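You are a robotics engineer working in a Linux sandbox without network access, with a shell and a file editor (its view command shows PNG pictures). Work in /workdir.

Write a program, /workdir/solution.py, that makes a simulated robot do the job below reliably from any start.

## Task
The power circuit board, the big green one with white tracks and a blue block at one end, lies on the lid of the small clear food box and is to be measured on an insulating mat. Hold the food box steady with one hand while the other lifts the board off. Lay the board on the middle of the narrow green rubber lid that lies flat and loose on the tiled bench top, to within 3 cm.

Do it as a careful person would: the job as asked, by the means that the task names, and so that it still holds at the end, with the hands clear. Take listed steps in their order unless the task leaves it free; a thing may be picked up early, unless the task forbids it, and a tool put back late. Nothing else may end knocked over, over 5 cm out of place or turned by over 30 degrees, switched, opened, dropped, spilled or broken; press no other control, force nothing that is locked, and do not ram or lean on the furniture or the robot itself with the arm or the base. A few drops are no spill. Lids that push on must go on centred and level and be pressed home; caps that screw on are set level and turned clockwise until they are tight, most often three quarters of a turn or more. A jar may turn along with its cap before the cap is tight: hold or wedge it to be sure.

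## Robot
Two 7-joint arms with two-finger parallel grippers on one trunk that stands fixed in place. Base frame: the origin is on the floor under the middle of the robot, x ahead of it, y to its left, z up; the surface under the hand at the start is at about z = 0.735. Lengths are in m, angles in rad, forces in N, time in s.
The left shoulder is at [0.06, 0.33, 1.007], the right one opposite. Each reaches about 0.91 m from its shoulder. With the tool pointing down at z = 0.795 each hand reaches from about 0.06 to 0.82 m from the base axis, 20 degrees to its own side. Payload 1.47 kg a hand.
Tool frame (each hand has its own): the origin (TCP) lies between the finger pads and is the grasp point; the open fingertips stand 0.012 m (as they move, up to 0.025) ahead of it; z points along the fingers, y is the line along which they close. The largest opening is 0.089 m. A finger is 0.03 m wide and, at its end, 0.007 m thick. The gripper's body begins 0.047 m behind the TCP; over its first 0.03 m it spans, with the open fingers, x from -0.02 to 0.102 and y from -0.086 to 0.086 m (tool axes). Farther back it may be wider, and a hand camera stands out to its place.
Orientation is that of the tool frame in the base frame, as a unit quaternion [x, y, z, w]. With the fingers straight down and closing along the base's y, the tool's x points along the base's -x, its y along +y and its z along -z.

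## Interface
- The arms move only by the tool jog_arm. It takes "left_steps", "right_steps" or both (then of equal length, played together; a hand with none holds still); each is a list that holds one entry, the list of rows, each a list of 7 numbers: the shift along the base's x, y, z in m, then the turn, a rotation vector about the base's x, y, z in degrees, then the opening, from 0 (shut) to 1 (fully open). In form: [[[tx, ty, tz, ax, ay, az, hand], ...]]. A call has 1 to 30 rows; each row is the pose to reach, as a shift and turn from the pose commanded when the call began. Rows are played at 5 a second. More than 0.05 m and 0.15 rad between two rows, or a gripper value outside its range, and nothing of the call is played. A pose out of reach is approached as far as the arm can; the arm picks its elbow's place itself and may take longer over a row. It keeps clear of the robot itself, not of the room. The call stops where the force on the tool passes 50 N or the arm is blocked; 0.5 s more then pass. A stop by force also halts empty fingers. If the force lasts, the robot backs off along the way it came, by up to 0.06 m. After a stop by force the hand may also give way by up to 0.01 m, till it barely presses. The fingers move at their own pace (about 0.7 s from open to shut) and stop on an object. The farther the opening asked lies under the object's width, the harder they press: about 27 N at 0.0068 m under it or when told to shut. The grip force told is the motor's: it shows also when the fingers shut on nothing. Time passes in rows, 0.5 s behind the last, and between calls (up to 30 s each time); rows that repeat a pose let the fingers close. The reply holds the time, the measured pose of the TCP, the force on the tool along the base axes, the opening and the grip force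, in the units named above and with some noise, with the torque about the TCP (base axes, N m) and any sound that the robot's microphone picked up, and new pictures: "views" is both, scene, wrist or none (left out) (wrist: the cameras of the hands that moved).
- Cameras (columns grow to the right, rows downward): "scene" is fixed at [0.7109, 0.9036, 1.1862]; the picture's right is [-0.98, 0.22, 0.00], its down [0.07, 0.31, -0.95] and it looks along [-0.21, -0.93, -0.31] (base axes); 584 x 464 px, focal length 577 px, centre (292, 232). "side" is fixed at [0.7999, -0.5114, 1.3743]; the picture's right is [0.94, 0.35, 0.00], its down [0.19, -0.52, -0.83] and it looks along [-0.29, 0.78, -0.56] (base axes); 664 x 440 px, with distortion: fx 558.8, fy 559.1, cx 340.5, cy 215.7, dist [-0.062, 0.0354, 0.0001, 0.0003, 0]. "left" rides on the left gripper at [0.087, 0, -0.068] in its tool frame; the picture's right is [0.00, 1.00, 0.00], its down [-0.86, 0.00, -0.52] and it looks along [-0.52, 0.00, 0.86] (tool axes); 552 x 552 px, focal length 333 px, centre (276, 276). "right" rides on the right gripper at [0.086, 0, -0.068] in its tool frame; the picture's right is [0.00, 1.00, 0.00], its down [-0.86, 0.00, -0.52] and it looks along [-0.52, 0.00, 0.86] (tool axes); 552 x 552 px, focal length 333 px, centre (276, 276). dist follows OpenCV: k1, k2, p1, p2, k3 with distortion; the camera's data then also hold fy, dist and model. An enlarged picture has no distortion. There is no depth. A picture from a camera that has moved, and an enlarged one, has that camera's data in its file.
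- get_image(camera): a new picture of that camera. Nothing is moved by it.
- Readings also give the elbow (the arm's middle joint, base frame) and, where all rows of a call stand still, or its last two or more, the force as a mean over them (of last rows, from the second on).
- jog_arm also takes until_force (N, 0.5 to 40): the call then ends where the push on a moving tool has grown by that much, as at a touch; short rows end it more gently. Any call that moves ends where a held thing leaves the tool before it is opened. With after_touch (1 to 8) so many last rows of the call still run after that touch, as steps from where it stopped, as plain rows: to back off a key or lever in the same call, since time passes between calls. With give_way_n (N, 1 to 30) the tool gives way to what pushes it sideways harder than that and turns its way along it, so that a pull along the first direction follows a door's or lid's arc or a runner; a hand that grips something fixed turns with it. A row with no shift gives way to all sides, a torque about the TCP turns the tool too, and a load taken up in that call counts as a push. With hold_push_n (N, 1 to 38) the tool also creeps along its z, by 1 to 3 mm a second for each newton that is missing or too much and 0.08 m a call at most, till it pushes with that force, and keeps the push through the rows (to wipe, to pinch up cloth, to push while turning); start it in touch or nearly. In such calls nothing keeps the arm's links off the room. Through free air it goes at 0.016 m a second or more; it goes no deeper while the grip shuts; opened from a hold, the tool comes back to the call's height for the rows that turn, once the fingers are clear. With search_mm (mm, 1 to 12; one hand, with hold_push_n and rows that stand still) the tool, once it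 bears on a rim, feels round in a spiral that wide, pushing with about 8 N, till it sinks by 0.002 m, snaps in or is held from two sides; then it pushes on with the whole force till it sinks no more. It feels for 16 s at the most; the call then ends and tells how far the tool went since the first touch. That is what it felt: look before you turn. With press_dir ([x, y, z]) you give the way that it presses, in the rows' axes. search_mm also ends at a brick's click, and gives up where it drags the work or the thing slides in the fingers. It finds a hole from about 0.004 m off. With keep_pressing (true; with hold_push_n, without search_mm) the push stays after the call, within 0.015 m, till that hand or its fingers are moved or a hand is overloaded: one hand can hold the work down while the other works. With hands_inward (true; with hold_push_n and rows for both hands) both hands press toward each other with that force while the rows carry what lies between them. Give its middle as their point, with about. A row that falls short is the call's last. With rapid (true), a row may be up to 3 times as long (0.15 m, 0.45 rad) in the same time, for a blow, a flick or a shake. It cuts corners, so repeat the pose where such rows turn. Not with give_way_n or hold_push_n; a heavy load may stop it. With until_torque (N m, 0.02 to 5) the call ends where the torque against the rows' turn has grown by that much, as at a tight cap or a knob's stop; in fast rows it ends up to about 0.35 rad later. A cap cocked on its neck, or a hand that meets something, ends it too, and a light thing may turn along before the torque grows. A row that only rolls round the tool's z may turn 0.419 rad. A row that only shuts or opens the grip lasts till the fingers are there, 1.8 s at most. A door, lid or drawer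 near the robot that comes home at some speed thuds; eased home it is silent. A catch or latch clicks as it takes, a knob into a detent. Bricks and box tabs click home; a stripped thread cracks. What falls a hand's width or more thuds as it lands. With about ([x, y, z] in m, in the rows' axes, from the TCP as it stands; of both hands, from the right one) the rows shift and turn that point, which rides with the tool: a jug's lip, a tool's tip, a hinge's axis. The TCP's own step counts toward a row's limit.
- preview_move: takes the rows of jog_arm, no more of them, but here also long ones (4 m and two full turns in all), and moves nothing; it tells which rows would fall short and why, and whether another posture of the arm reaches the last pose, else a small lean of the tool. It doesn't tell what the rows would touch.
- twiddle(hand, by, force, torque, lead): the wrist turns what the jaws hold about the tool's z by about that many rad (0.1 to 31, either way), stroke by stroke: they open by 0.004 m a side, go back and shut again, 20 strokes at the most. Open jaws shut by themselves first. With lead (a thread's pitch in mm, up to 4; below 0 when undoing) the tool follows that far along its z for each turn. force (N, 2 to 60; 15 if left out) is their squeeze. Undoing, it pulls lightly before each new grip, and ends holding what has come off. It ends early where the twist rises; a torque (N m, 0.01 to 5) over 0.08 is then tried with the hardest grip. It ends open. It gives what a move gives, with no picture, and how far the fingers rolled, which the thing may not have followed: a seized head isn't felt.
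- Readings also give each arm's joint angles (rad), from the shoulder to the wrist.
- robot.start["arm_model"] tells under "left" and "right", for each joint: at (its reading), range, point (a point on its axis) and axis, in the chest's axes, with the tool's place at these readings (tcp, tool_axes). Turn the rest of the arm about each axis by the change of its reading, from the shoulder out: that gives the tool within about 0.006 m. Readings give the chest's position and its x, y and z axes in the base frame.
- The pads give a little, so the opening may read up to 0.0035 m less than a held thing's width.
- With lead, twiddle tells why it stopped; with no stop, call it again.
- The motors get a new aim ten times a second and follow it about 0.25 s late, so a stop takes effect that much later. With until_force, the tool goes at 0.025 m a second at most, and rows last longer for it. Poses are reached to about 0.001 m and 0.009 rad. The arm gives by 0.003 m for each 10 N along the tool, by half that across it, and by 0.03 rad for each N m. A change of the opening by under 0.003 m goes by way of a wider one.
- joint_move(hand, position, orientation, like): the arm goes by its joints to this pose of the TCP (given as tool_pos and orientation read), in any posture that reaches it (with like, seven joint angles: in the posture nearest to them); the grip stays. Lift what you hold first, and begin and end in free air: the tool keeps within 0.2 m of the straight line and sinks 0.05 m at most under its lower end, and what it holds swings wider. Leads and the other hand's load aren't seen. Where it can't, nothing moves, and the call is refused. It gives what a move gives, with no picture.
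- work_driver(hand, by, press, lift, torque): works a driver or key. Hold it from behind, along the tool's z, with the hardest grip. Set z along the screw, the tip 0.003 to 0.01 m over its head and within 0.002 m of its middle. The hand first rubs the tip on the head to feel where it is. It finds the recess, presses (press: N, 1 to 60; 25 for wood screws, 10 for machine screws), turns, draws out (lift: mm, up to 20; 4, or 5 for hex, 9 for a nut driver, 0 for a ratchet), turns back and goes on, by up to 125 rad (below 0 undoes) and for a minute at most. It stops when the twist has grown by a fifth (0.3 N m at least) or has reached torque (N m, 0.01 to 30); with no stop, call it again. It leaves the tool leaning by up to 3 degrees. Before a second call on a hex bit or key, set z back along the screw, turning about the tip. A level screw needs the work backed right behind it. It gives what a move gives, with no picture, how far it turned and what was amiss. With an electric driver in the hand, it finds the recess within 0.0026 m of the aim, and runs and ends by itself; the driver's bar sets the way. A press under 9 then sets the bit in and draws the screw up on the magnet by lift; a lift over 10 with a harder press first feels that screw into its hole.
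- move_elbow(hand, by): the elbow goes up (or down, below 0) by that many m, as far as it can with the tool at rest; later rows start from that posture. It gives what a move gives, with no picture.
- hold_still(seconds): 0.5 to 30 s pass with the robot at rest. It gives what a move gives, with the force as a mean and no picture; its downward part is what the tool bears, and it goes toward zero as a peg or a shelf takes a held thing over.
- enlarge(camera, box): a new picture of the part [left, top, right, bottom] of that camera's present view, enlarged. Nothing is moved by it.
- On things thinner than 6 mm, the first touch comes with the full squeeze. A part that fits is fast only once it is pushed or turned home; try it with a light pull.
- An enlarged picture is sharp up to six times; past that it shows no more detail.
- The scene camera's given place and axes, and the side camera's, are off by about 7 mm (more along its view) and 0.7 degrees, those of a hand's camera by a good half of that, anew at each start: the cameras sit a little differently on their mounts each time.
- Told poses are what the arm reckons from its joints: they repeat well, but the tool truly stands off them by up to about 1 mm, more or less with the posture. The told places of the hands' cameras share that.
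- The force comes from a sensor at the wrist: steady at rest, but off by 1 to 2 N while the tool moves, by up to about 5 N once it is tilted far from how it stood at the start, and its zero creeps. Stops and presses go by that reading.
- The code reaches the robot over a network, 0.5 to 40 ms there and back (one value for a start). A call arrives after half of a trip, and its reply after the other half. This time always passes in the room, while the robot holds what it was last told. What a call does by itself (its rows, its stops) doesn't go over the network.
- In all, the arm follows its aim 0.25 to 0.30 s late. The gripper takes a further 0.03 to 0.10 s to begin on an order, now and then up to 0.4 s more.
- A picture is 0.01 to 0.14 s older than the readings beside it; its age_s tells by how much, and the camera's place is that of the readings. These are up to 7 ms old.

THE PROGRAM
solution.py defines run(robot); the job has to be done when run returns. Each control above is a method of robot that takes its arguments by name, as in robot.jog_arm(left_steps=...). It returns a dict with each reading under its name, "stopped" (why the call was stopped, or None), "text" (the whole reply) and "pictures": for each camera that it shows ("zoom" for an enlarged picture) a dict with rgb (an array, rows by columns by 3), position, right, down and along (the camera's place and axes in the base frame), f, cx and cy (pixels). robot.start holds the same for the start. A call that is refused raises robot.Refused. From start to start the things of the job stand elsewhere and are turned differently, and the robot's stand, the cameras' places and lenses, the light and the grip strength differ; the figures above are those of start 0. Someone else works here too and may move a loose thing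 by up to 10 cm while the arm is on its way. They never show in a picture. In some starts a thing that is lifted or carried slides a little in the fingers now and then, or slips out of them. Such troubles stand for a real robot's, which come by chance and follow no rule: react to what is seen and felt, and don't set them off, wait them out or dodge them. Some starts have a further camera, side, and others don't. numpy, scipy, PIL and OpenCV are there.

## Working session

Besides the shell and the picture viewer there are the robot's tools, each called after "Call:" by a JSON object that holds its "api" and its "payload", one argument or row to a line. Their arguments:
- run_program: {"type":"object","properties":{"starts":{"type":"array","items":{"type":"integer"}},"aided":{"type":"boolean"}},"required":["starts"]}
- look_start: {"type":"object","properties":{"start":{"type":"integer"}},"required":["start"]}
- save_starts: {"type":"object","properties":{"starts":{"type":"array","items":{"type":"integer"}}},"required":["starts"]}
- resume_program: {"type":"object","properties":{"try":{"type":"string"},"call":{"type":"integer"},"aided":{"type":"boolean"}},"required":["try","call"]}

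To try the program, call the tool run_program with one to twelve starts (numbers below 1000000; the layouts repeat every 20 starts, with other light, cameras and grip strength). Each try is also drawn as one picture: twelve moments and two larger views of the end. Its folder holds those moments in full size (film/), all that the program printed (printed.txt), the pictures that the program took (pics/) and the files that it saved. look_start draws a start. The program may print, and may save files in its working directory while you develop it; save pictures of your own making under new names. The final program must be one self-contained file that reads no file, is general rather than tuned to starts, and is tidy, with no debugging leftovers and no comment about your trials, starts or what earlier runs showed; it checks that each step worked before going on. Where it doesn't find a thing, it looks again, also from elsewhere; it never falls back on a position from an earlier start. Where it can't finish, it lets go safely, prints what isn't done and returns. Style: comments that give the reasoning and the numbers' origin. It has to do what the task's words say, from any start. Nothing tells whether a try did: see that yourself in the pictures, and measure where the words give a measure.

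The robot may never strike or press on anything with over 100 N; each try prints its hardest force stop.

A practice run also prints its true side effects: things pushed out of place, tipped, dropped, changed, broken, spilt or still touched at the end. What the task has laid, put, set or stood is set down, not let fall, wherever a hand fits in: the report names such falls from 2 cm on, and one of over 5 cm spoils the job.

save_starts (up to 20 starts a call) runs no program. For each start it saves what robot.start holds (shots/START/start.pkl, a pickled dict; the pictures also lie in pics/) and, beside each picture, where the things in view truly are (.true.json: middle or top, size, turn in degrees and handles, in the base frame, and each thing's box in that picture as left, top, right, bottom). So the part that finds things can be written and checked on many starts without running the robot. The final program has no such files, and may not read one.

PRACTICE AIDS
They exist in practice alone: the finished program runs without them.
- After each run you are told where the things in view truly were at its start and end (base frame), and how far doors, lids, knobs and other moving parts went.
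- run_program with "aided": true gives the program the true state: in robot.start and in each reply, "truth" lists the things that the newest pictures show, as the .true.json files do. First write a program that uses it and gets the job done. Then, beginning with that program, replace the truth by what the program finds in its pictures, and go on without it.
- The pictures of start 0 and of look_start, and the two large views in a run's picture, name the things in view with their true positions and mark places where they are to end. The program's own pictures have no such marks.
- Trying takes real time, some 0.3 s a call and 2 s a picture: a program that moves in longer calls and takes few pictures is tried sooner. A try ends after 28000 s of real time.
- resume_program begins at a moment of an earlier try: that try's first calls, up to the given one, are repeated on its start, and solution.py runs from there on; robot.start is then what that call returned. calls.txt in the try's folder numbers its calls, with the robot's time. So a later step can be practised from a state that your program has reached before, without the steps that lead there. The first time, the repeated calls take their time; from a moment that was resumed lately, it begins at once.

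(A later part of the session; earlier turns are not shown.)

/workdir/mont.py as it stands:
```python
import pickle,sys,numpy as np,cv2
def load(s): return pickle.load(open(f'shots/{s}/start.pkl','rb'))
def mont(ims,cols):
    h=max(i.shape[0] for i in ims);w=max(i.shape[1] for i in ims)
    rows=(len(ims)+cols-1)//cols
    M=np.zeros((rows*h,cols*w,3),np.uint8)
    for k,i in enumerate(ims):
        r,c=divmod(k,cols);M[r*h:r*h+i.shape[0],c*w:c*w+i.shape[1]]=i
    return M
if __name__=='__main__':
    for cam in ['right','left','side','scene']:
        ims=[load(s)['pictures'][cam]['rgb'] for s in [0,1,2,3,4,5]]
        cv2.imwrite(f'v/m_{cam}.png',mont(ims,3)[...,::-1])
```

Call:
{"api": "run_program", "payload": {
  "starts": [0],
  "aided": true
}}

```text
start 0: the program ran to its end; ended at 19 s after 25 calls; force stops 0; side effects: none; picture: runs/002_start0/film.png
truly, at the start (base frame, m): small food box middle [0.805, 0.106, 0.797], turned -112.0 degrees; power circuit board middle [0.794, 0.111, 0.829], turned -77.0 degrees; spare green lid middle [0.387, 0.146, 0.737], turned -89.0 degrees; soldering gun plug middle [0.518, -0.025, 0.773], turned -99.0 degrees; power strip switch middle [0.55, -0.03, 0.765], turned to 12.0 degrees (shut -12.0, open 12.0); black clip lead middle [0.669, 0.192, 0.752]; long nose pliers middle [0.779, 0.369, 0.785], turned -98.0 degrees; soldering gun cord middle [0.579, -0.021, 0.758]; red clip lead middle [0.667, 0.178, 0.75]; long nose pliers handle middle [0.765, 0.39, 0.785], turned to 0.0 degrees (shut 0.0, open 32.0); black multimeter lead middle [0.753, 0.256, 0.776]; key scrap board middle [0.625, 0.555, 0.746], turned -80.0 degrees; red clip jaw middle [0.719, 0.163, 0.787], turned to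 -0.0 degrees (shut 0.0, open 28.0); crocodile clip middle [0.72, 0.162, 0.782], turned -40.0 degrees; solder spool middle [0.786, 0.326, 0.79], turned -70.0 degrees; black clip jaw middle [0.734, 0.178, 0.787], turned to -0.0 degrees (shut 0.0, open 28.0)
truly, at the end (base frame, m): small food box middle [0.805, 0.106, 0.797], turned -112.0 degrees; power circuit board middle [0.794, 0.111, 0.829], turned -77.0 degrees; spare green lid middle [0.387, 0.146, 0.737], turned -89.0 degrees; red analogue probe middle [0.731, -0.066, 0.784], turned -161.0 degrees; black analogue probe middle [0.753, 0.028, 0.784], turned 122.0 degrees; paper scrap middle [0.766, 0.019, 0.78], its own corners [[0.731, 0.032, 0.78], [0.744, -0.011, 0.78], [0.802, 0.006, 0.78], [0.789, 0.049, 0.78]], 100% lying open; steel wire middle [0.747, -0.1, 0.782], turned -90.0 degrees; white connector middle [0.78, 0.05, 0.786], turned -90.0 degrees; soldering gun trigger middle [0.838, 0.003, 0.835], slid to -0.0 (shut 0.0, open 0.004); soldering gun cord middle [0.579, -0.021, 0.758]; power strip middle [0.597, -0.037, 0.748], turned -99.0 degrees; screw middle [0.802, -0.088, 0.799], turned 140.0 degrees; screw middle [0.799, -0.086, 0.793], turned -1.0 degrees; power strip switch middle [0.55, -0.03, 0.765], turned to 12.0 degrees (shut -12.0, open 12.0); screw middle [0.82, -0.033, 0.786], turned -94.0 degrees; washer middle [0.759, -0.129, 0.781], turned -90.0 degrees
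truly, parts that move: power strip switch turns from -12 (shut) to 12 (open) degrees: 12 at the start, 12 to 12 on the way, 12 at the end; long nose pliers handle turns from 0 (shut) to 32 (open) degrees: 0 at the start, 0 to 0 on the way, 0 at the end; red clip jaw turns from 0 (shut) to 28 (open) degrees: -0 at the start, -0 to -0 on the way, -0 at the end; black clip jaw turns from 0 (shut) to 28 (open) degrees: -0 at the start, -0 to -0 on the way, -0 at the end; soldering gun trigger slides from 0 (shut) to 4 (open) mm: -0 at the start, -0 to -0 on the way, -0 at the end; cooker power key slides from 0 (shut) to 2 (open) mm: -0 at the start, -0 to -0 on the way, -0 at the end
0.01, 0.03]
left_grip_width: 0.0888
left_gripper_force: 0.0
left_joint angles: [0.34, -0.527, -0.454, 2.496, 0.002, 0.646, -0.468]
left_elbow: [-0.033, 0.387, 1.2839]
right_tool_pos: [0.6645, 0.081, 0.8896]
right_orientation: [-0.095, 0.837, 0.061, 0.535]
right_ft_force: [0.3, -0.3, 0.0]
right_moment: [0.04, 0.01, 0.04]
right_grip_width: 0.0888
right_gripper_force: 0.0
right_joint angles: [1.463, 1.089, -1.066, 1.852, -0.096, -0.353, -2.054]
right_elbow: [0.135, -0.065, 1.12]
chest position: [-0.0, 0.0001, 1.0068]
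chest axes: [[1.0, 0.0, 0.0], [0.0, 1.0, 0.0], [0.0, 0.0, 1.0]]
['small food box', 'power circuit board', 'spare green lid', 'red clip jaw', 'crocodile clip', 'red multimeter probe', 'black clip jaw', 'white connector', 'crocodile clip', 'black analogue probe', 'food box lid', 'paper scrap', 'red clip lead', 'black clip lead', 'red multimeter lead', 'soldering gun cord']
['small food box', 'power circuit board', 'spare green lid', 'red clip jaw', 'crocodile clip', 'red multimeter probe', 'black clip jaw', 'white connector', 'crocodile clip', 'black analogue probe', 'food box lid', 'paper scrap', 'red clip lead', 'black clip lead', 'red multimeter lead', 'soldering gun cord']
time_s: 19.3
left_tool_pos: [0.4941, 0.3608, 1.0296]
left_orientation: [0.951, -0.169, 0.257, 0.043]
left_ft_force: [0.4, -0.1, 0.0]
left_moment: [0.04, 0.03, 0.0]
left_grip_width: 0.0888
left_gripper_force: 0.1
left_joint angles: [0.34, -0.527, -0.454, 2.496, 0.002, 0.646, -0.466]
left_elbow: [-0.033, 0.387, 1.2839]
right_tool_pos: [0.6742, -0.0092, 0.909]
right_orientation: [-0.298, 0.813, 0.17, 0.471]
right_ft_force: [-0.1, 0.1, 0.6]
right_moment: [-0.02, 0.06, -0.01]
right_grip_width: 0.0888
right_gripper_force: 0.2
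right_joint angles: [0.674, 0.691, -0.501, 1.869, -0.873, -0.695, -2.325]
right_elbow: [0.2491, -0.211, 1.203]
chest position: [-0.0, 0.0, 1.0068]
chest axes: [[1.0, -0.0001, 0.0], [0.0001, 1.0, 0.0], [0.0, 0.0, 1.0]]
['small food box', 'power circuit board', 'spare green lid', 'red analogue probe', 'black analogue probe', 'paper scrap', 'steel wire', 'white connector', 'soldering gun trigger', 'soldering gun cord', 'power strip', 'screw', 'screw', 'power strip switch', 'screw', 'washer']
['small food box', 'power circuit board', 'spare green lid', 'red analogue probe', 'black analogue probe', 'paper scrap', 'steel wire', 'white connector', 'soldering gun trigger', 'soldering gun cord', 'power strip', 'screw', 'screw', 'power strip switch', 'screw', 'washer']
```

```bash
cd /workdir; ls runs/002_start0 runs/002_start0/pics; cat runs/002_start0/calls.txt | cut -c1-150; python3 - <<'E'
import pickle,cv2,numpy as np
from mont import mont
o=pickle.load(open('runs/002_start0/out.pkl','rb'))
ims=[list(r['pictures'].values())[0]['rgb'] for r in o]
print([i.shape for i in ims])
cv2.imwrite('v/a.png',mont(ims[:4],2)[...,::-1])
cv2.imwrite('v/b.png',mont(ims[4::2],3)[...,::-1])
cv2.imwrite('v/c.png',mont(ims[5::2],3)[...,::-1])
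T={}
for r in o:
    for t in r['truth']:
        T[t['name'],str(t['centre'])]=t
for t in T.values():
    if np.hypot(t['centre'][0]-.79,t['centre'][1]-.11)<.16: print({k:v for k,v in t.items() if k!='box'})
E
```

```text
runs/002_start0:
calls.txt
film
film.png
out.pkl
pics
printed.txt
solution.py

runs/002_start0/pics:
000_left.json
000_left.png
000_right.json
000_right.png
000_scene.json
000_scene.png
000_side.json
000_side.png
001_zoom.json
001_zoom.png
002_zoom.json
002_zoom.png
003_zoom.json
003_zoom.png
004_zoom.json
004_zoom.png
006_left.json
006_left.png
007_side.json
007_side.png
010_left.json
010_left.png
011_side.json
011_side.png
013_left.json
013_left.png
014_side.json
014_side.png
017_left.json
017_left.png
018_side.json
018_side.png
020_right.json
020_right.png
021_side.json
021_side.png
024_right.json
024_right.png
025_side.json
025_side.png
027_right.json
027_right.png
028_side.json
028_side.png
1 0.1 s enlarge
2 0.1 s enlarge
3 0.1 s enlarge
4 0.2 s enlarge
5 3.2 s joint_move
6 3.2 s get_image
7 3.3 s get_image
8 5.8 s joint_move
9 5.9 s get_image
10 5.9 s get_image
11 10.0 s joint_move
12 10.1 s get_image
13 10.1 s get_image
14 12.2 s joint_move
15 12.2 s get_image
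16 12.3 s get_image
17 15.1 s joint_move
18 15.1 s get_image
19 15.1 s get_image
20 17.6 s joint_move
21 17.6 s get_image
22 17.6 s get_image
23 19.3 s joint_move
24 19.3 s get_image
25 19.3 s get_image
[(464, 584, 3), (441, 664, 3), (441, 664, 3), (464, 584, 3), (552, 552, 3), (440, 664, 3), (552, 552, 3), (440, 664, 3), (552, 552, 3), (440, 664, 3), (552, 552, 3), (440, 664, 3), (552, 552, 3), (440, 664, 3), (552, 552, 3), (440, 664, 3), (552, 552, 3), (440, 664, 3)]
{'name': 'small food box', 'centre': [0.805, 0.106, 0.797], 'size': [0.09, 0.126, 0.034], 'yaw': -112.0, 'tilt': 0, 'foot_top_z': [0.78, 0.814]}
{'name': 'power circuit board', 'centre': [0.794, 0.111, 0.829], 'size': [0.065, 0.156, 0.022], 'yaw': -77.0, 'tilt': 0, 'foot_top_z': [0.818, 0.84]}
{'name': 'black clip lead', 'centre': [0.669, 0.192, 0.752], 'corners': [[0.719, 0.175, 0.782], [0.619, 0.192, 0.738], [0.612, 0.183, 0.736], [0.719, 0.175, 0.782]], 'top_z': 0.782}
{'name': 'red clip lead', 'centre': [0.667, 0.178, 0.75], 'corners': [[0.708, 0.172, 0.782], [0.704, 0.176, 0.783], [0.625, 0.163, 0.738], [0.621, 0.155, 0.736]], 'top_z': 0.783}
{'name': 'black multimeter lead', 'centre': [0.753, 0.256, 0.776], 'corners': [[1.02, 0.266, 0.803], [1.01, 0.284, 0.822], [0.547, 0.275, 0.737], [0.557, 0.239, 0.737]], 'top_z': 0.841}
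{'name': 'red clip jaw', 'centre': [0.719, 0.163, 0.787], 'handles': [[0.712, 0.168, 0.791]], 'moves': 'turns', 'axis': [-0.64, -0.77, 0.0], 'pivot': [0.72, 0.162, 0.784], 'now': -0.0, 'shut_open': [0.0, 28.0]}
{'name': 'crocodile clip', 'centre': [0.72, 0.162, 0.782], 'size': [0.033, 0.008, 0.004], 'yaw': -40.0, 'tilt': 0, 'foot_top_z': [0.78, 0.783]}
{'name': 'black clip jaw', 'centre': [0.734, 0.178, 0.787], 'handles': [[0.725, 0.176, 0.791]], 'moves': 'turns', 'axis': [0.17, -0.98, 0.0], 'pivot': [0.735, 0.178, 0.784], 'now': -0.0, 'shut_open': [0.0, 28.0]}
{'name': 'crocodile clip', 'centre': [0.735, 0.178, 0.782], 'size': [0.033, 0.008, 0.004], 'yaw': 10.0, 'tilt': 0, 'foot_top_z': [0.78, 0.783]}
{'name': 'black multimeter probe', 'centre': [0.779, 0.228, 0.784], 'size': [0.114, 0.008, 0.008], 'yaw': 1.0, 'tilt': 0, 'foot_top_z': [0.78, 0.788]}
{'name': 'red multimeter lead', 'centre': [0.759, 0.183, 0.774], 'corners': [[1.023, 0.251, 0.803], [1.008, 0.259, 0.824], [0.583, 0.153, 0.737], [0.622, 0.03, 0.737]], 'top_z': 0.842}
{'name': 'food box lid', 'centre': [0.805, 0.106, 0.816], 'size': [0.098, 0.134, 0.004], 'yaw': -112.0, 'tilt': 0, 'foot_top_z': [0.814, 0.818]}
{'name': 'display circuit board', 'centre': [0.798, 0.265, 0.785], 'size': [0.046, 0.21, 0.01], 'yaw': -95.0, 'tilt': 0, 'foot_top_z': [0.78, 0.789]}
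{'name': 'red multimeter probe', 'centre': [0.67, 0.115, 0.739], 'size': [0.114, 0.008, 0.008], 'yaw': 70.0, 'tilt': 0, 'foot_top_z': [0.735, 0.743]}
{'name': 'white connector', 'centre': [0.78, 0.05, 0.786], 'size': [0.014, 0.028, 0.012], 'yaw': -90.0, 'tilt': 2, 'foot_top_z': [0.78, 0.792]}
{'name': 'soldering gun trigger', 'centre': [0.838, 0.003, 0.835], 'handles': [[0.838, 0.009, 0.835]], 'moves': 'slides', 'axis': [0.04, -1.0, -0.02], 'now': -0.0, 'shut_open': [0.0, 0.004]}
{'name': 'paper scrap', 'centre': [0.766, 0.019, 0.78], 'corners': [[0.802, 0.006, 0.78], [0.789, 0.049, 0.78], [0.731, 0.032, 0.78], [0.744, -0.011, 0.78]], 'top_z': 0.781, 'own_corners': [[0.731, 0.032, 0.78], [0.744, -0.011, 0.78], [0.802, 0.006, 0.78], [0.789, 0.049, 0.78]], 'lies_open': 1.0}
{'name': 'black analogue probe', 'centre': [0.753, 0.028, 0.784], 'size': [0.114, 0.008, 0.008], 'yaw': 122.0, 'tilt': 0, 'foot_top_z': [0.78, 0.788]}
{'name': 'screw', 'centre': [0.82, -0.033, 0.786], 'size': [0.018, 0.006, 0.006], 'yaw': -94.0, 'tilt': 4, 'foot_top_z': [0.783, 0.79]}
```

View /workdir/v/a.png

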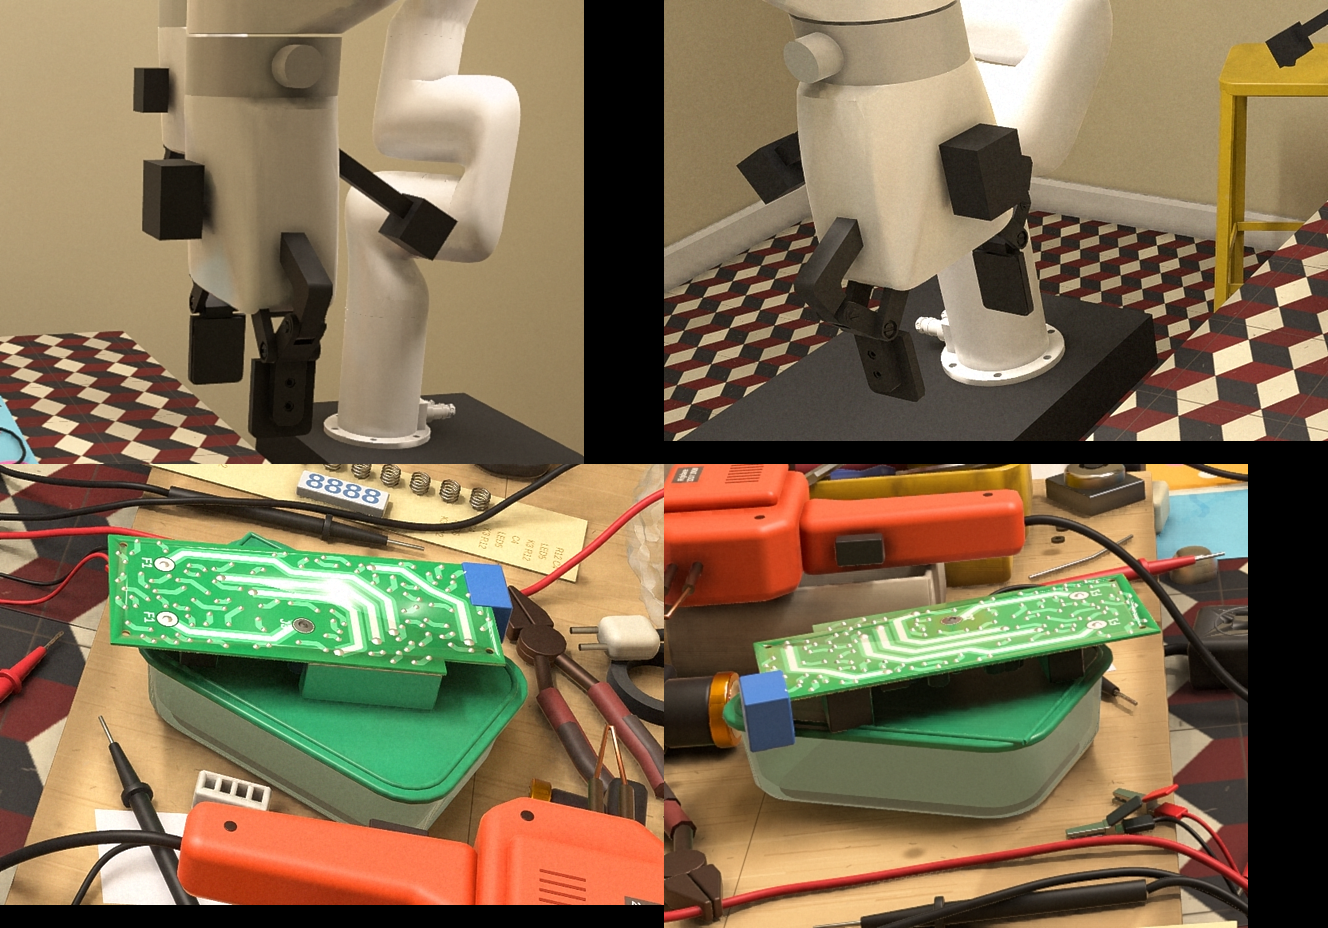

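View /workdir/v/b.png

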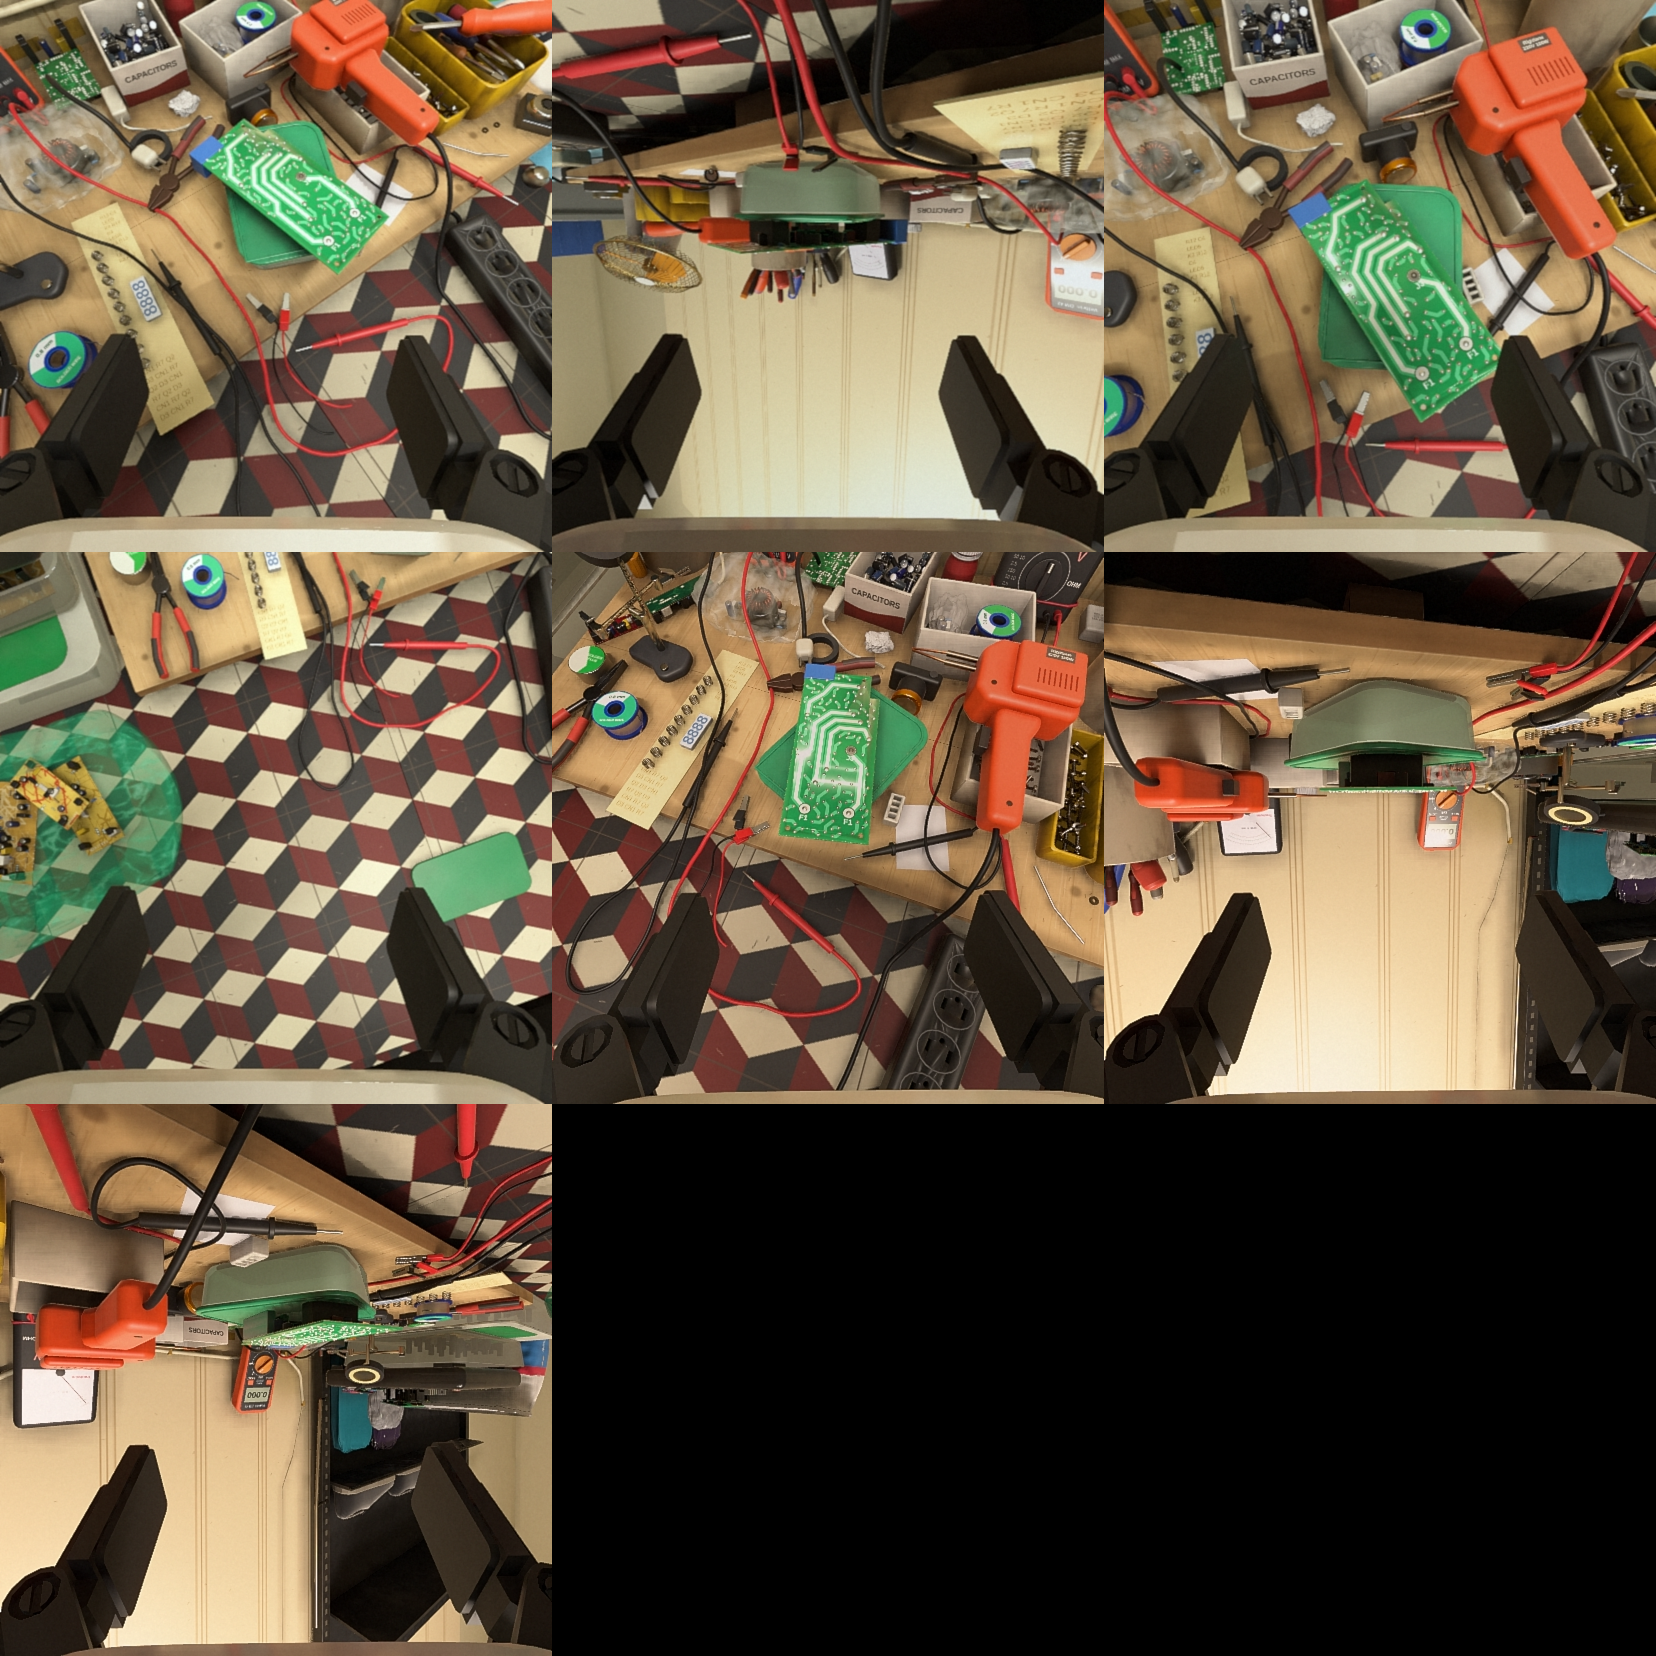

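```bash
cd /workdir; cat > kin.py <<'E'
import numpy as np, pickle
from scipy.spatial.transform import Rotation as Rot
from scipy.optimize import least_squares
def frame(az, pitch, roll=0):
    a,p=np.radians([az,pitch])
    z=np.array([np.cos(a)*np.cos(p),np.sin(a)*np.cos(p),-np.sin(p)])
    x=np.array([np.cos(a)*np.sin(p),np.sin(a)*np.sin(p),np.cos(p)])
    R=np.c_[x,np.cross(z,x),z]
    return R@Rot.from_euler('z',roll,degrees=True).as_matrix()
def rod(a,t):
    K=np.array([[0,-a[2],a[1]],[a[2],0,-a[0]],[-a[1],a[0],0]])
    return np.eye(3)+np.sin(t)*K+(1-np.cos(t))*K@K
class Arm:
    def __init__(s,st,h):
        m=st['arm_model'][h]; c=np.array(st['chest position'])
        s.q0=np.array(m['at']); s.rng=np.array(m['range']); s.P=np.array(m['point'])+c
        s.A=np.array(m['axis']); s.A/=np.linalg.norm(s.A,axis=1)[:,None]
        s.tcp=np.array(m['tcp'])+c; s.R0=np.array(m['tool_axes']).T
    def fk(s,q):
        R=np.eye(3);t=np.zeros(3);pts=[];ax=[]
        for i in range(7):
            pts.append(R@s.P[i]+t); ax.append(R@s.A[i])
            Q=rod(s.A[i],q[i]-s.q0[i]); t=t+R@(s.P[i]-Q@s.P[i]); R=R@Q
        return R@s.tcp+t,R@s.R0,np.array(pts),np.array(ax)
    def ik(s,p,R,q,it=80,m=0.08):
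        q=np.array(q,float)
        for _ in range(it):
            a,B,pts,ax=s.fk(q)
            e=np.r_[p-a,0.25*Rot.from_matrix(R@B.T).as_rotvec()]
            if np.linalg.norm(e)<2e-4: break
            J=np.r_[np.cross(ax,a-pts).T,0.25*ax.T]
            d=J.T@np.linalg.solve(J@J.T+(1e-4+0.05*e@e)*np.eye(6),e)
            d*=min(1,0.3/np.abs(d).max())
            q=np.clip(q+d,s.rng[:,0]+m,s.rng[:,1]-m)
        return q,np.linalg.norm(e)
    def best(s,p,R,n=12,seed=0):
        g=np.random.default_rng(seed);out=[]
        for k in range(n):
            q=g.uniform(s.rng[:,0],s.rng[:,1])*0.8
            out.append(s.ik(p,R,q))
        return sorted(out,key=lambda o:o[1])
E
cat > t1.py <<'E'
from kin import *
st=pickle.load(open('shots/0/start.pkl','rb'))
L,R=Arm(st,'left'),Arm(st,'right')
u=np.array([.974,.225,0])
for c in [(0.794,.061),(0.844,.061),(0.844,.111)]:
  for d in [0.015,0.035]:
    p=np.array([*c,0.845])+(d-0.078)*u
    print('right',c,d,[(ph,round(R.best(p,frame(13,ph),5)[0][1],3)) for ph in [20,30,35,40,45,50,60]])
for c in [(0.844,.011),(0.844,.111)]:
  p=np.array([*c,0.83])+[-0.015,0.06,0]
  for az in [-50,-67,-90,-112]:
    print('left',c,az,[(ph,round(L.best(p,frame(az,ph,90),5)[0][1],3)) for ph in [20,30,45,60]])
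  for d in [0.04,0.078]:
    p=np.array([*c,0.845])+(d-0.078)*u
    print('left board',c,d,[(ph,round(L.best(p,frame(13,ph),5)[0][1],3)) for ph in [20,30,40,50,60,70]])
E
python3 t1.py
```

```text
right (0.794, 0.061) 0.015 [(20, np.float64(0.0)), (30, np.float64(0.0)), (35, np.float64(0.0)), (40, np.float64(0.0)), (45, np.float64(0.0)), (50, np.float64(0.0)), (60, np.float64(0.0))]
right (0.794, 0.061) 0.035 [(20, np.float64(0.0)), (30, np.float64(0.0)), (35, np.float64(0.0)), (40, np.float64(0.0)), (45, np.float64(0.0)), (50, np.float64(0.0)), (60, np.float64(0.0))]
right (0.844, 0.061) 0.015 [(20, np.float64(0.0)), (30, np.float64(0.0)), (35, np.float64(0.0)), (40, np.float64(0.0)), (45, np.float64(0.0)), (50, np.float64(0.0)), (60, np.float64(0.0))]
right (0.844, 0.061) 0.035 [(20, np.float64(0.0)), (30, np.float64(0.0)), (35, np.float64(0.0)), (40, np.float64(0.0)), (45, np.float64(0.0)), (50, np.float64(0.0)), (60, np.float64(0.001))]
right (0.844, 0.111) 0.015 [(20, np.float64(0.0)), (30, np.float64(0.0)), (35, np.float64(0.0)), (40, np.float64(0.0)), (45, np.float64(0.0)), (50, np.float64(0.0)), (60, np.float64(0.007))]
right (0.844, 0.111) 0.035 [(20, np.float64(0.0)), (30, np.float64(0.0)), (35, np.float64(0.0)), (40, np.float64(0.0)), (45, np.float64(0.0)), (50, np.float64(0.0)), (60, np.float64(0.026))]
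left (0.844, 0.011) -50 [(20, np.float64(0.0)), (30, np.float64(0.0)), (45, np.float64(0.0)), (60, np.float64(0.0))]
left (0.844, 0.011) -67 [(20, np.float64(0.0)), (30, np.float64(0.0)), (45, np.float64(0.0)), (60, np.float64(0.015))]
left (0.844, 0.011) -90 [(20, np.float64(0.045)), (30, np.float64(0.047)), (45, np.float64(0.043)), (60, np.float64(0.045))]
left (0.844, 0.011) -112 [(20, np.float64(0.102)), (30, np.float64(0.095)), (45, np.float64(0.085)), (60, np.float64(0.078))]
left board (0.844, 0.011) 0.04 [(20, np.float64(0.0)), (30, np.float64(0.0)), (40, np.float64(0.0)), (50, np.float64(0.0)), (60, np.float64(0.002)), (70, np.float64(0.026))]
left board (0.844, 0.011) 0.078 [(20, np.float64(0.0)), (30, np.float64(0.0)), (40, np.float64(0.0)), (50, np.float64(0.01)), (60, np.float64(0.028)), (70, np.float64(0.048))]
left (0.844, 0.111) -50 [(20, np.float64(0.0)), (30, np.float64(0.0)), (45, np.float64(0.0)), (60, np.float64(0.0))]
left (0.844, 0.111) -67 [(20, np.float64(0.0)), (30, np.float64(0.0)), (45, np.float64(0.0)), (60, np.float64(0.0))]
left (0.844, 0.111) -90 [(20, np.float64(0.041)), (30, np.float64(0.044)), (45, np.float64(0.048)), (60, np.float64(0.043))]
left (0.844, 0.111) -112 [(20, np.float64(0.105)), (30, np.float64(0.097)), (45, np.float64(0.083)), (60, np.float64(0.071))]
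left board (0.844, 0.111) 0.04 [(20, np.float64(0.0)), (30, np.float64(0.0)), (40, np.float64(0.0)), (50, np.float64(0.0)), (60, np.float64(0.0)), (70, np.float64(0.0))]
left board (0.844, 0.111) 0.078 [(20, np.float64(0.0)), (30, np.float64(0.0)), (40, np.float64(0.0)), (50, np.float64(0.0)), (60, np.float64(0.0)), (70, np.float64(0.019))]
```

View /workdir/v/c.png

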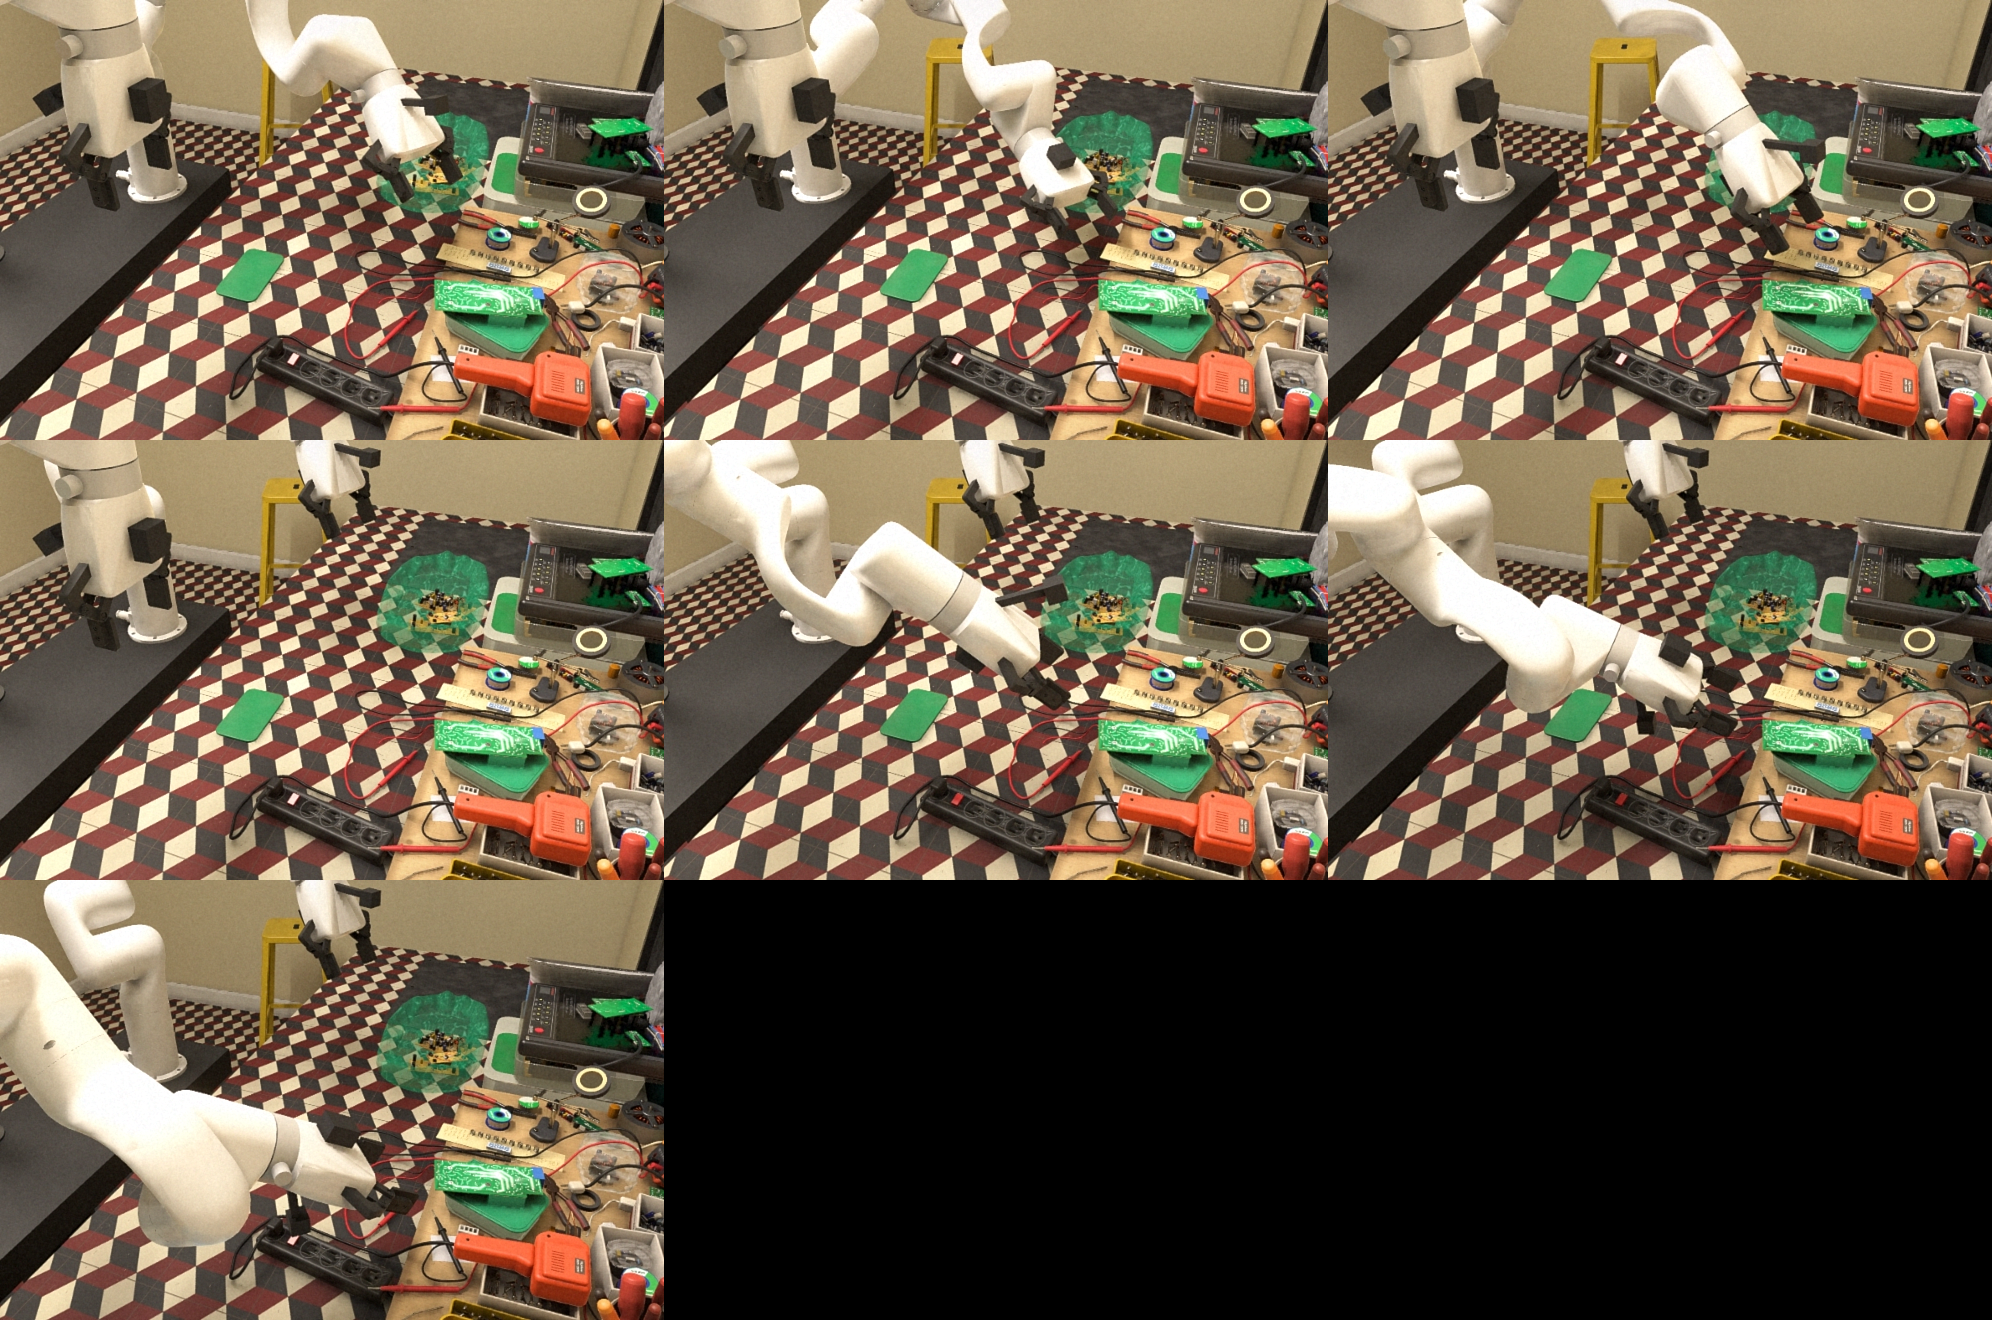

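```bash
cd /workdir; cat > devlib.py <<'E'
import numpy as np, pickle
from scipy.spatial.transform import Rotation as Rot
def frame(az, pitch, roll=0):
    a,p=np.radians([az,pitch])
    z=np.array([np.cos(a)*np.cos(p),np.sin(a)*np.cos(p),-np.sin(p)])
    x=np.array([np.cos(a)*np.sin(p),np.sin(a)*np.sin(p),np.cos(p)])
    R=np.c_[x,np.cross(z,x),z]
    return R@Rot.from_euler('z',roll,degrees=True).as_matrix()
def hd(a): return np.array([np.cos(np.radians(a)),np.sin(np.radians(a)),0])
UP=np.array([0,0,1.])
def lead(w): return 0.012+0.055*(np.sqrt(1-((w/2-0.009)/0.055)**2)-0.7644)
class Dev:
    def __init__(s,robot):
        s.r=robot; s.last=robot.start; s.pics=[]; s.op={'left':1,'right':1}
        s.T={t['name']:t for t in robot.start.get('truth',[])}
    def pose(s,h): return np.array(s.last[h+'_tool_pos']),Rot.from_quat(s.last[h+'_orientation']).as_matrix()
    def show(s,h,tag=''):
        l=s.last; print(tag,h,l['time_s'],l[h+'_tool_pos'],'F',l[h+'_ft_force'],'M',l[h+'_moment'],'w',l[h+'_grip_width'],l[h+'_gripper_force'],'stop',l['stopped'])
    def jm(s,h,p,R,like=None):
        k={} if like is None else dict(like=list(like))
        s.last=s.r.joint_move(hand=h,position=list(map(float,p)),orientation=list(Rot.from_matrix(R).as_quat()),**k); print(h,'q',s.last[h+'_joint angles'])
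    def rows(s,h,p,R,op,step,tail):
        p0,R0=s.pose(h); d=np.zeros(3) if p is None else p-p0; rv=np.zeros(3) if R is None else Rot.from_matrix(R@R0.T).as_rotvec()
        n=int(max(1,np.ceil(np.linalg.norm(d)/step),np.ceil(np.linalg.norm(rv)/0.13)))
        rows=[[*map(float,d*k/n),*map(float,np.degrees(rv)*k/n),float(op)] for k in range(1,n+1)]
        return rows+[rows[-1]]*tail
    def go(s,h,p=None,R=None,w=None,step=0.03,tail=0,**k):
        if w is not None: s.op[h]=min(1,w/0.0888)
        s.last=s.r.jog_arm(**{h+'_steps':[s.rows(h,p,R,s.op[h],step,tail)]},**k); return s.last
    def snap(s,cam,box=None,pt=None,rad=0.1):
        if pt is not None:
            c=s.r.start['pictures'][cam]; d=np.array(pt)-c['position']; z=d@c['along']
            u,v=c['cx']+c['f']*d@c['right']/z,c['cy']+c['f']*d@c['down']/z; e=c['f']*rad/z
            H,W=c['rgb'].shape[:2]
            box=[int(max(0,u-e)),int(max(0,v-e*.75)),int(min(W,u+e)),int(min(H,v+e*.75))]
        r=s.r.get_image(camera=cam) if box is None else s.r.enlarge(camera=cam,box=box)
        s.pics.append(list(r['pictures'].values())[0])
        for t in r.get('truth',[]):
            s.T[t['name']]=t
            if t['name'] in('small food box','food box lid','power circuit board'): print('    ',t['name'],t['centre'],t['yaw'],t['tilt'],end=';')
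        print(); pickle.dump(s.pics,open('out.pkl','wb'))
E
cat > e1.py <<'E'
def run(robot):
    D=Dev(robot); b=D.T['small food box']; c=np.array(b['centre']); c[2]=0
    a=b['yaw']+90
    sharp=c-0.063*hd(a)+0.045*hd(a+90); n=hd(a-45)
    R=frame(a-45,30); w=0.04
    # upper front corner of the finger tips at z=0.808
    def tcp(s,w): return sharp+n*s+UP*0.808-R[:,2]*lead(w)-R[:,0]*0.015
    D.jm('left',tcp(-0.05,w)+UP*0.06,R)
    D.go('left',tcp(-0.02,w),w=0.05); D.snap('left')
    D.go('left',tcp(0.018,w),step=0.005); D.show('left'); D.snap('left'); D.snap('scene',pt=sharp+UP*.81)
    for ww in [0.04,0.035,0.03,0.025,0.02,0.01]:
        D.go('left',w=ww,tail=2); D.show('left',ww); D.snap('scene',pt=sharp+UP*.81)
    D.go('left',w=0.05,tail=2); D.go('left',tcp(-0.05,w)+UP*0.02)
E
cat devlib.py e1.py > solution.py
cat > pv.py <<'E'
import sys,glob,pickle,cv2
from mont import mont
d=sorted(glob.glob('runs/*'))[-1] if sys.argv[1]=='-' else sys.argv[1]
o=pickle.load(open(d+'/out.pkl','rb')); idx=eval(sys.argv[2]) if len(sys.argv)>2 else range(len(o))
cv2.imwrite('v/a.png',mont([o[i]['rgb'] for i in idx],int(sys.argv[3]) if len(sys.argv)>3 else 3)[...,::-1])
E
```

```text
(no output)
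```

Call:
{"api": "run_program", "payload": {
  "starts": [0],
  "aided": true
}}

```text
start 0: the program ran to its end; ended at 17 s after 20 calls; force stops 0; side effects: black clip was pushed out of place; picture: runs/003_start0/film.png
truly, at the start (base frame, m): small food box middle [0.805, 0.106, 0.797], turned -112.0 degrees; power circuit board middle [0.794, 0.111, 0.829], turned -77.0 degrees; spare green lid middle [0.387, 0.146, 0.737], turned -89.0 degrees; soldering gun plug middle [0.518, -0.025, 0.773], turned -99.0 degrees; power strip switch middle [0.55, -0.03, 0.765], turned to 12.0 degrees (shut -12.0, open 12.0); black clip lead middle [0.669, 0.192, 0.752]; long nose pliers middle [0.779, 0.369, 0.785], turned -98.0 degrees; soldering gun cord middle [0.579, -0.021, 0.758]; red clip lead middle [0.667, 0.178, 0.75]; long nose pliers handle middle [0.765, 0.39, 0.785], turned to 0.0 degrees (shut 0.0, open 32.0); black multimeter lead middle [0.753, 0.256, 0.776]; key scrap board middle [0.625, 0.555, 0.746], turned -80.0 degrees; red clip jaw middle [0.719, 0.163, 0.787], turned to -0.0 degrees (shut 0.0, open 28.0); crocodile clip middle [0.72, 0.162, 0.782], turned -40.0 degrees; solder spool middle [0.786, 0.326, 0.79], turned -70.0 degrees; black clip jaw middle [0.734, 0.178, 0.787], turned to -0.0 degrees (shut 0.0, open 28.0)
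truly, at the end (base frame, m): small food box middle [0.812, 0.092, 0.797], turned -109.0 degrees; power circuit board middle [0.799, 0.099, 0.829], turned -74.0 degrees; spare green lid middle [0.387, 0.146, 0.737], turned -89.0 degrees; black multimeter probe middle [0.779, 0.228, 0.784], turned 1.0 degrees; black multimeter lead middle [0.753, 0.256, 0.776]; display circuit board middle [0.798, 0.265, 0.785], turned -95.0 degrees; red multimeter lead middle [0.775, 0.184, 0.78]; black clip jaw middle [0.729, 0.15, 0.787], turned to -0.0 degrees (shut 0.0, open 28.0); crocodile clip middle [0.73, 0.149, 0.782], turned -25.0 degrees; red clip jaw middle [0.714, 0.148, 0.787], turned to -0.0 degrees (shut 0.0, open 28.0); crocodile clip middle [0.714, 0.148, 0.782], turned -42.0 degrees; black clip lead middle [0.676, 0.188, 0.752]; solder spool middle [0.786, 0.326, 0.79], turned -70.0 degrees; red clip lead middle [0.663, 0.17, 0.75]; long nose pliers middle [0.779, 0.369, 0.785], turned -98.0 degrees; long nose pliers handle middle [0.765, 0.39, 0.785], turned to 0.0 degrees (shut 0.0, open 32.0)
truly, parts that move: power strip switch turns from -12 (shut) to 12 (open) degrees: 12 at the start, 12 to 12 on the way, 12 at the end; long nose pliers handle turns from 0 (shut) to 32 (open) degrees: 0 at the start, 0 to 0 on the way, 0 at the end; red clip jaw turns from 0 (shut) to 28 (open) degrees: -0 at the start, -0 to -0 on the way, -0 at the end; black clip jaw turns from 0 (shut) to 28 (open) degrees: -0 at the start, -0 to -0 on the way, -0 at the end
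left q [-0.873, 1.087, 1.065, 1.648, 0.284, 0.572, -1.663]
     small food box [0.805, 0.106, 0.797] -112.0 0;     power circuit board [0.794, 0.111, 0.829] -77.0 0;     food box lid [0.805, 0.106, 0.816] -112.0 0;
 left 5.3 [0.7588, 0.1818, 0.8078] F [-1.1, 1.9, 2.8] M [-0.06, 0.11, -0.06] w 0.0504 0.6 stop None
     small food box [0.805, 0.106, 0.797] -112.0 0;     power circuit board [0.794, 0.111, 0.829] -77.0 0;     food box lid [0.805, 0.106, 0.816] -112.0 0;
     small food box [0.805, 0.106, 0.797] -112.0 0;     power circuit board [0.794, 0.111, 0.829] -77.0 0;     food box lid [0.805, 0.106, 0.816] -112.0 0;
0.04 left 6.9 [0.7585, 0.18, 0.8079] F [-2.5, 0.7, 4.3] M [-0.08, 0.14, -0.06] w 0.0396 2.6 stop None
     small food box [0.805, 0.106, 0.797] -112.0 0;     power circuit board [0.794, 0.111, 0.829] -77.0 0;     food box lid [0.805, 0.106, 0.816] -112.0 0;
0.035 left 8.3 [0.7591, 0.1801, 0.8083] F [-0.8, 1.0, 4.1] M [-0.06, 0.13, -0.08] w 0.0345 2.8 stop None
     small food box [0.805, 0.105, 0.797] -112.0 0;     power circuit board [0.794, 0.11, 0.829] -76.0 0;     food box lid [0.805, 0.105, 0.816] -112.0 0;
0.03 left 9.6 [0.7589, 0.1802, 0.8084] F [-1.5, 0.1, 4.1] M [-0.08, 0.05, 0.02] w 0.0297 3.3 stop None
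     small food box [0.805, 0.103, 0.797] -111.0 0;     power circuit board [0.794, 0.108, 0.829] -76.0 0;     food box lid [0.805, 0.103, 0.816] -111.0 0;
0.025 left 11.0 [0.7587, 0.1801, 0.8085] F [-1.1, -0.1, 4.0] M [-0.11, 0.07, -0.03] w 0.0252 3.1 stop None
     small food box [0.806, 0.101, 0.797] -110.0 0;     power circuit board [0.794, 0.107, 0.829] -76.0 0;     food box lid [0.806, 0.101, 0.816] -110.0 0;
0.02 left 12.4 [0.7586, 0.1801, 0.8085] F [-1.2, 0.1, 3.7] M [-0.14, 0.05, -0.03] w 0.0195 3.7 stop None
     small food box [0.808, 0.098, 0.797] -110.0 0;     power circuit board [0.796, 0.105, 0.829] -75.0 0;     food box lid [0.808, 0.098, 0.816] -110.0 0;
0.01 left 14.3 [0.7594, 0.18, 0.8088] F [1.5, 0.0, 3.2] M [-0.07, -0.01, -0.03] w 0.0093 0.0 stop None
     small food box [0.812, 0.092, 0.797] -109.0 0;     power circuit board [0.799, 0.099, 0.829] -74.0 0;     food box lid [0.812, 0.092, 0.816] -109.0 0;
```

```bash
cd /workdir; python3 pv.py - "[1,2,5,8]" 2
```

```text
(no output)
```

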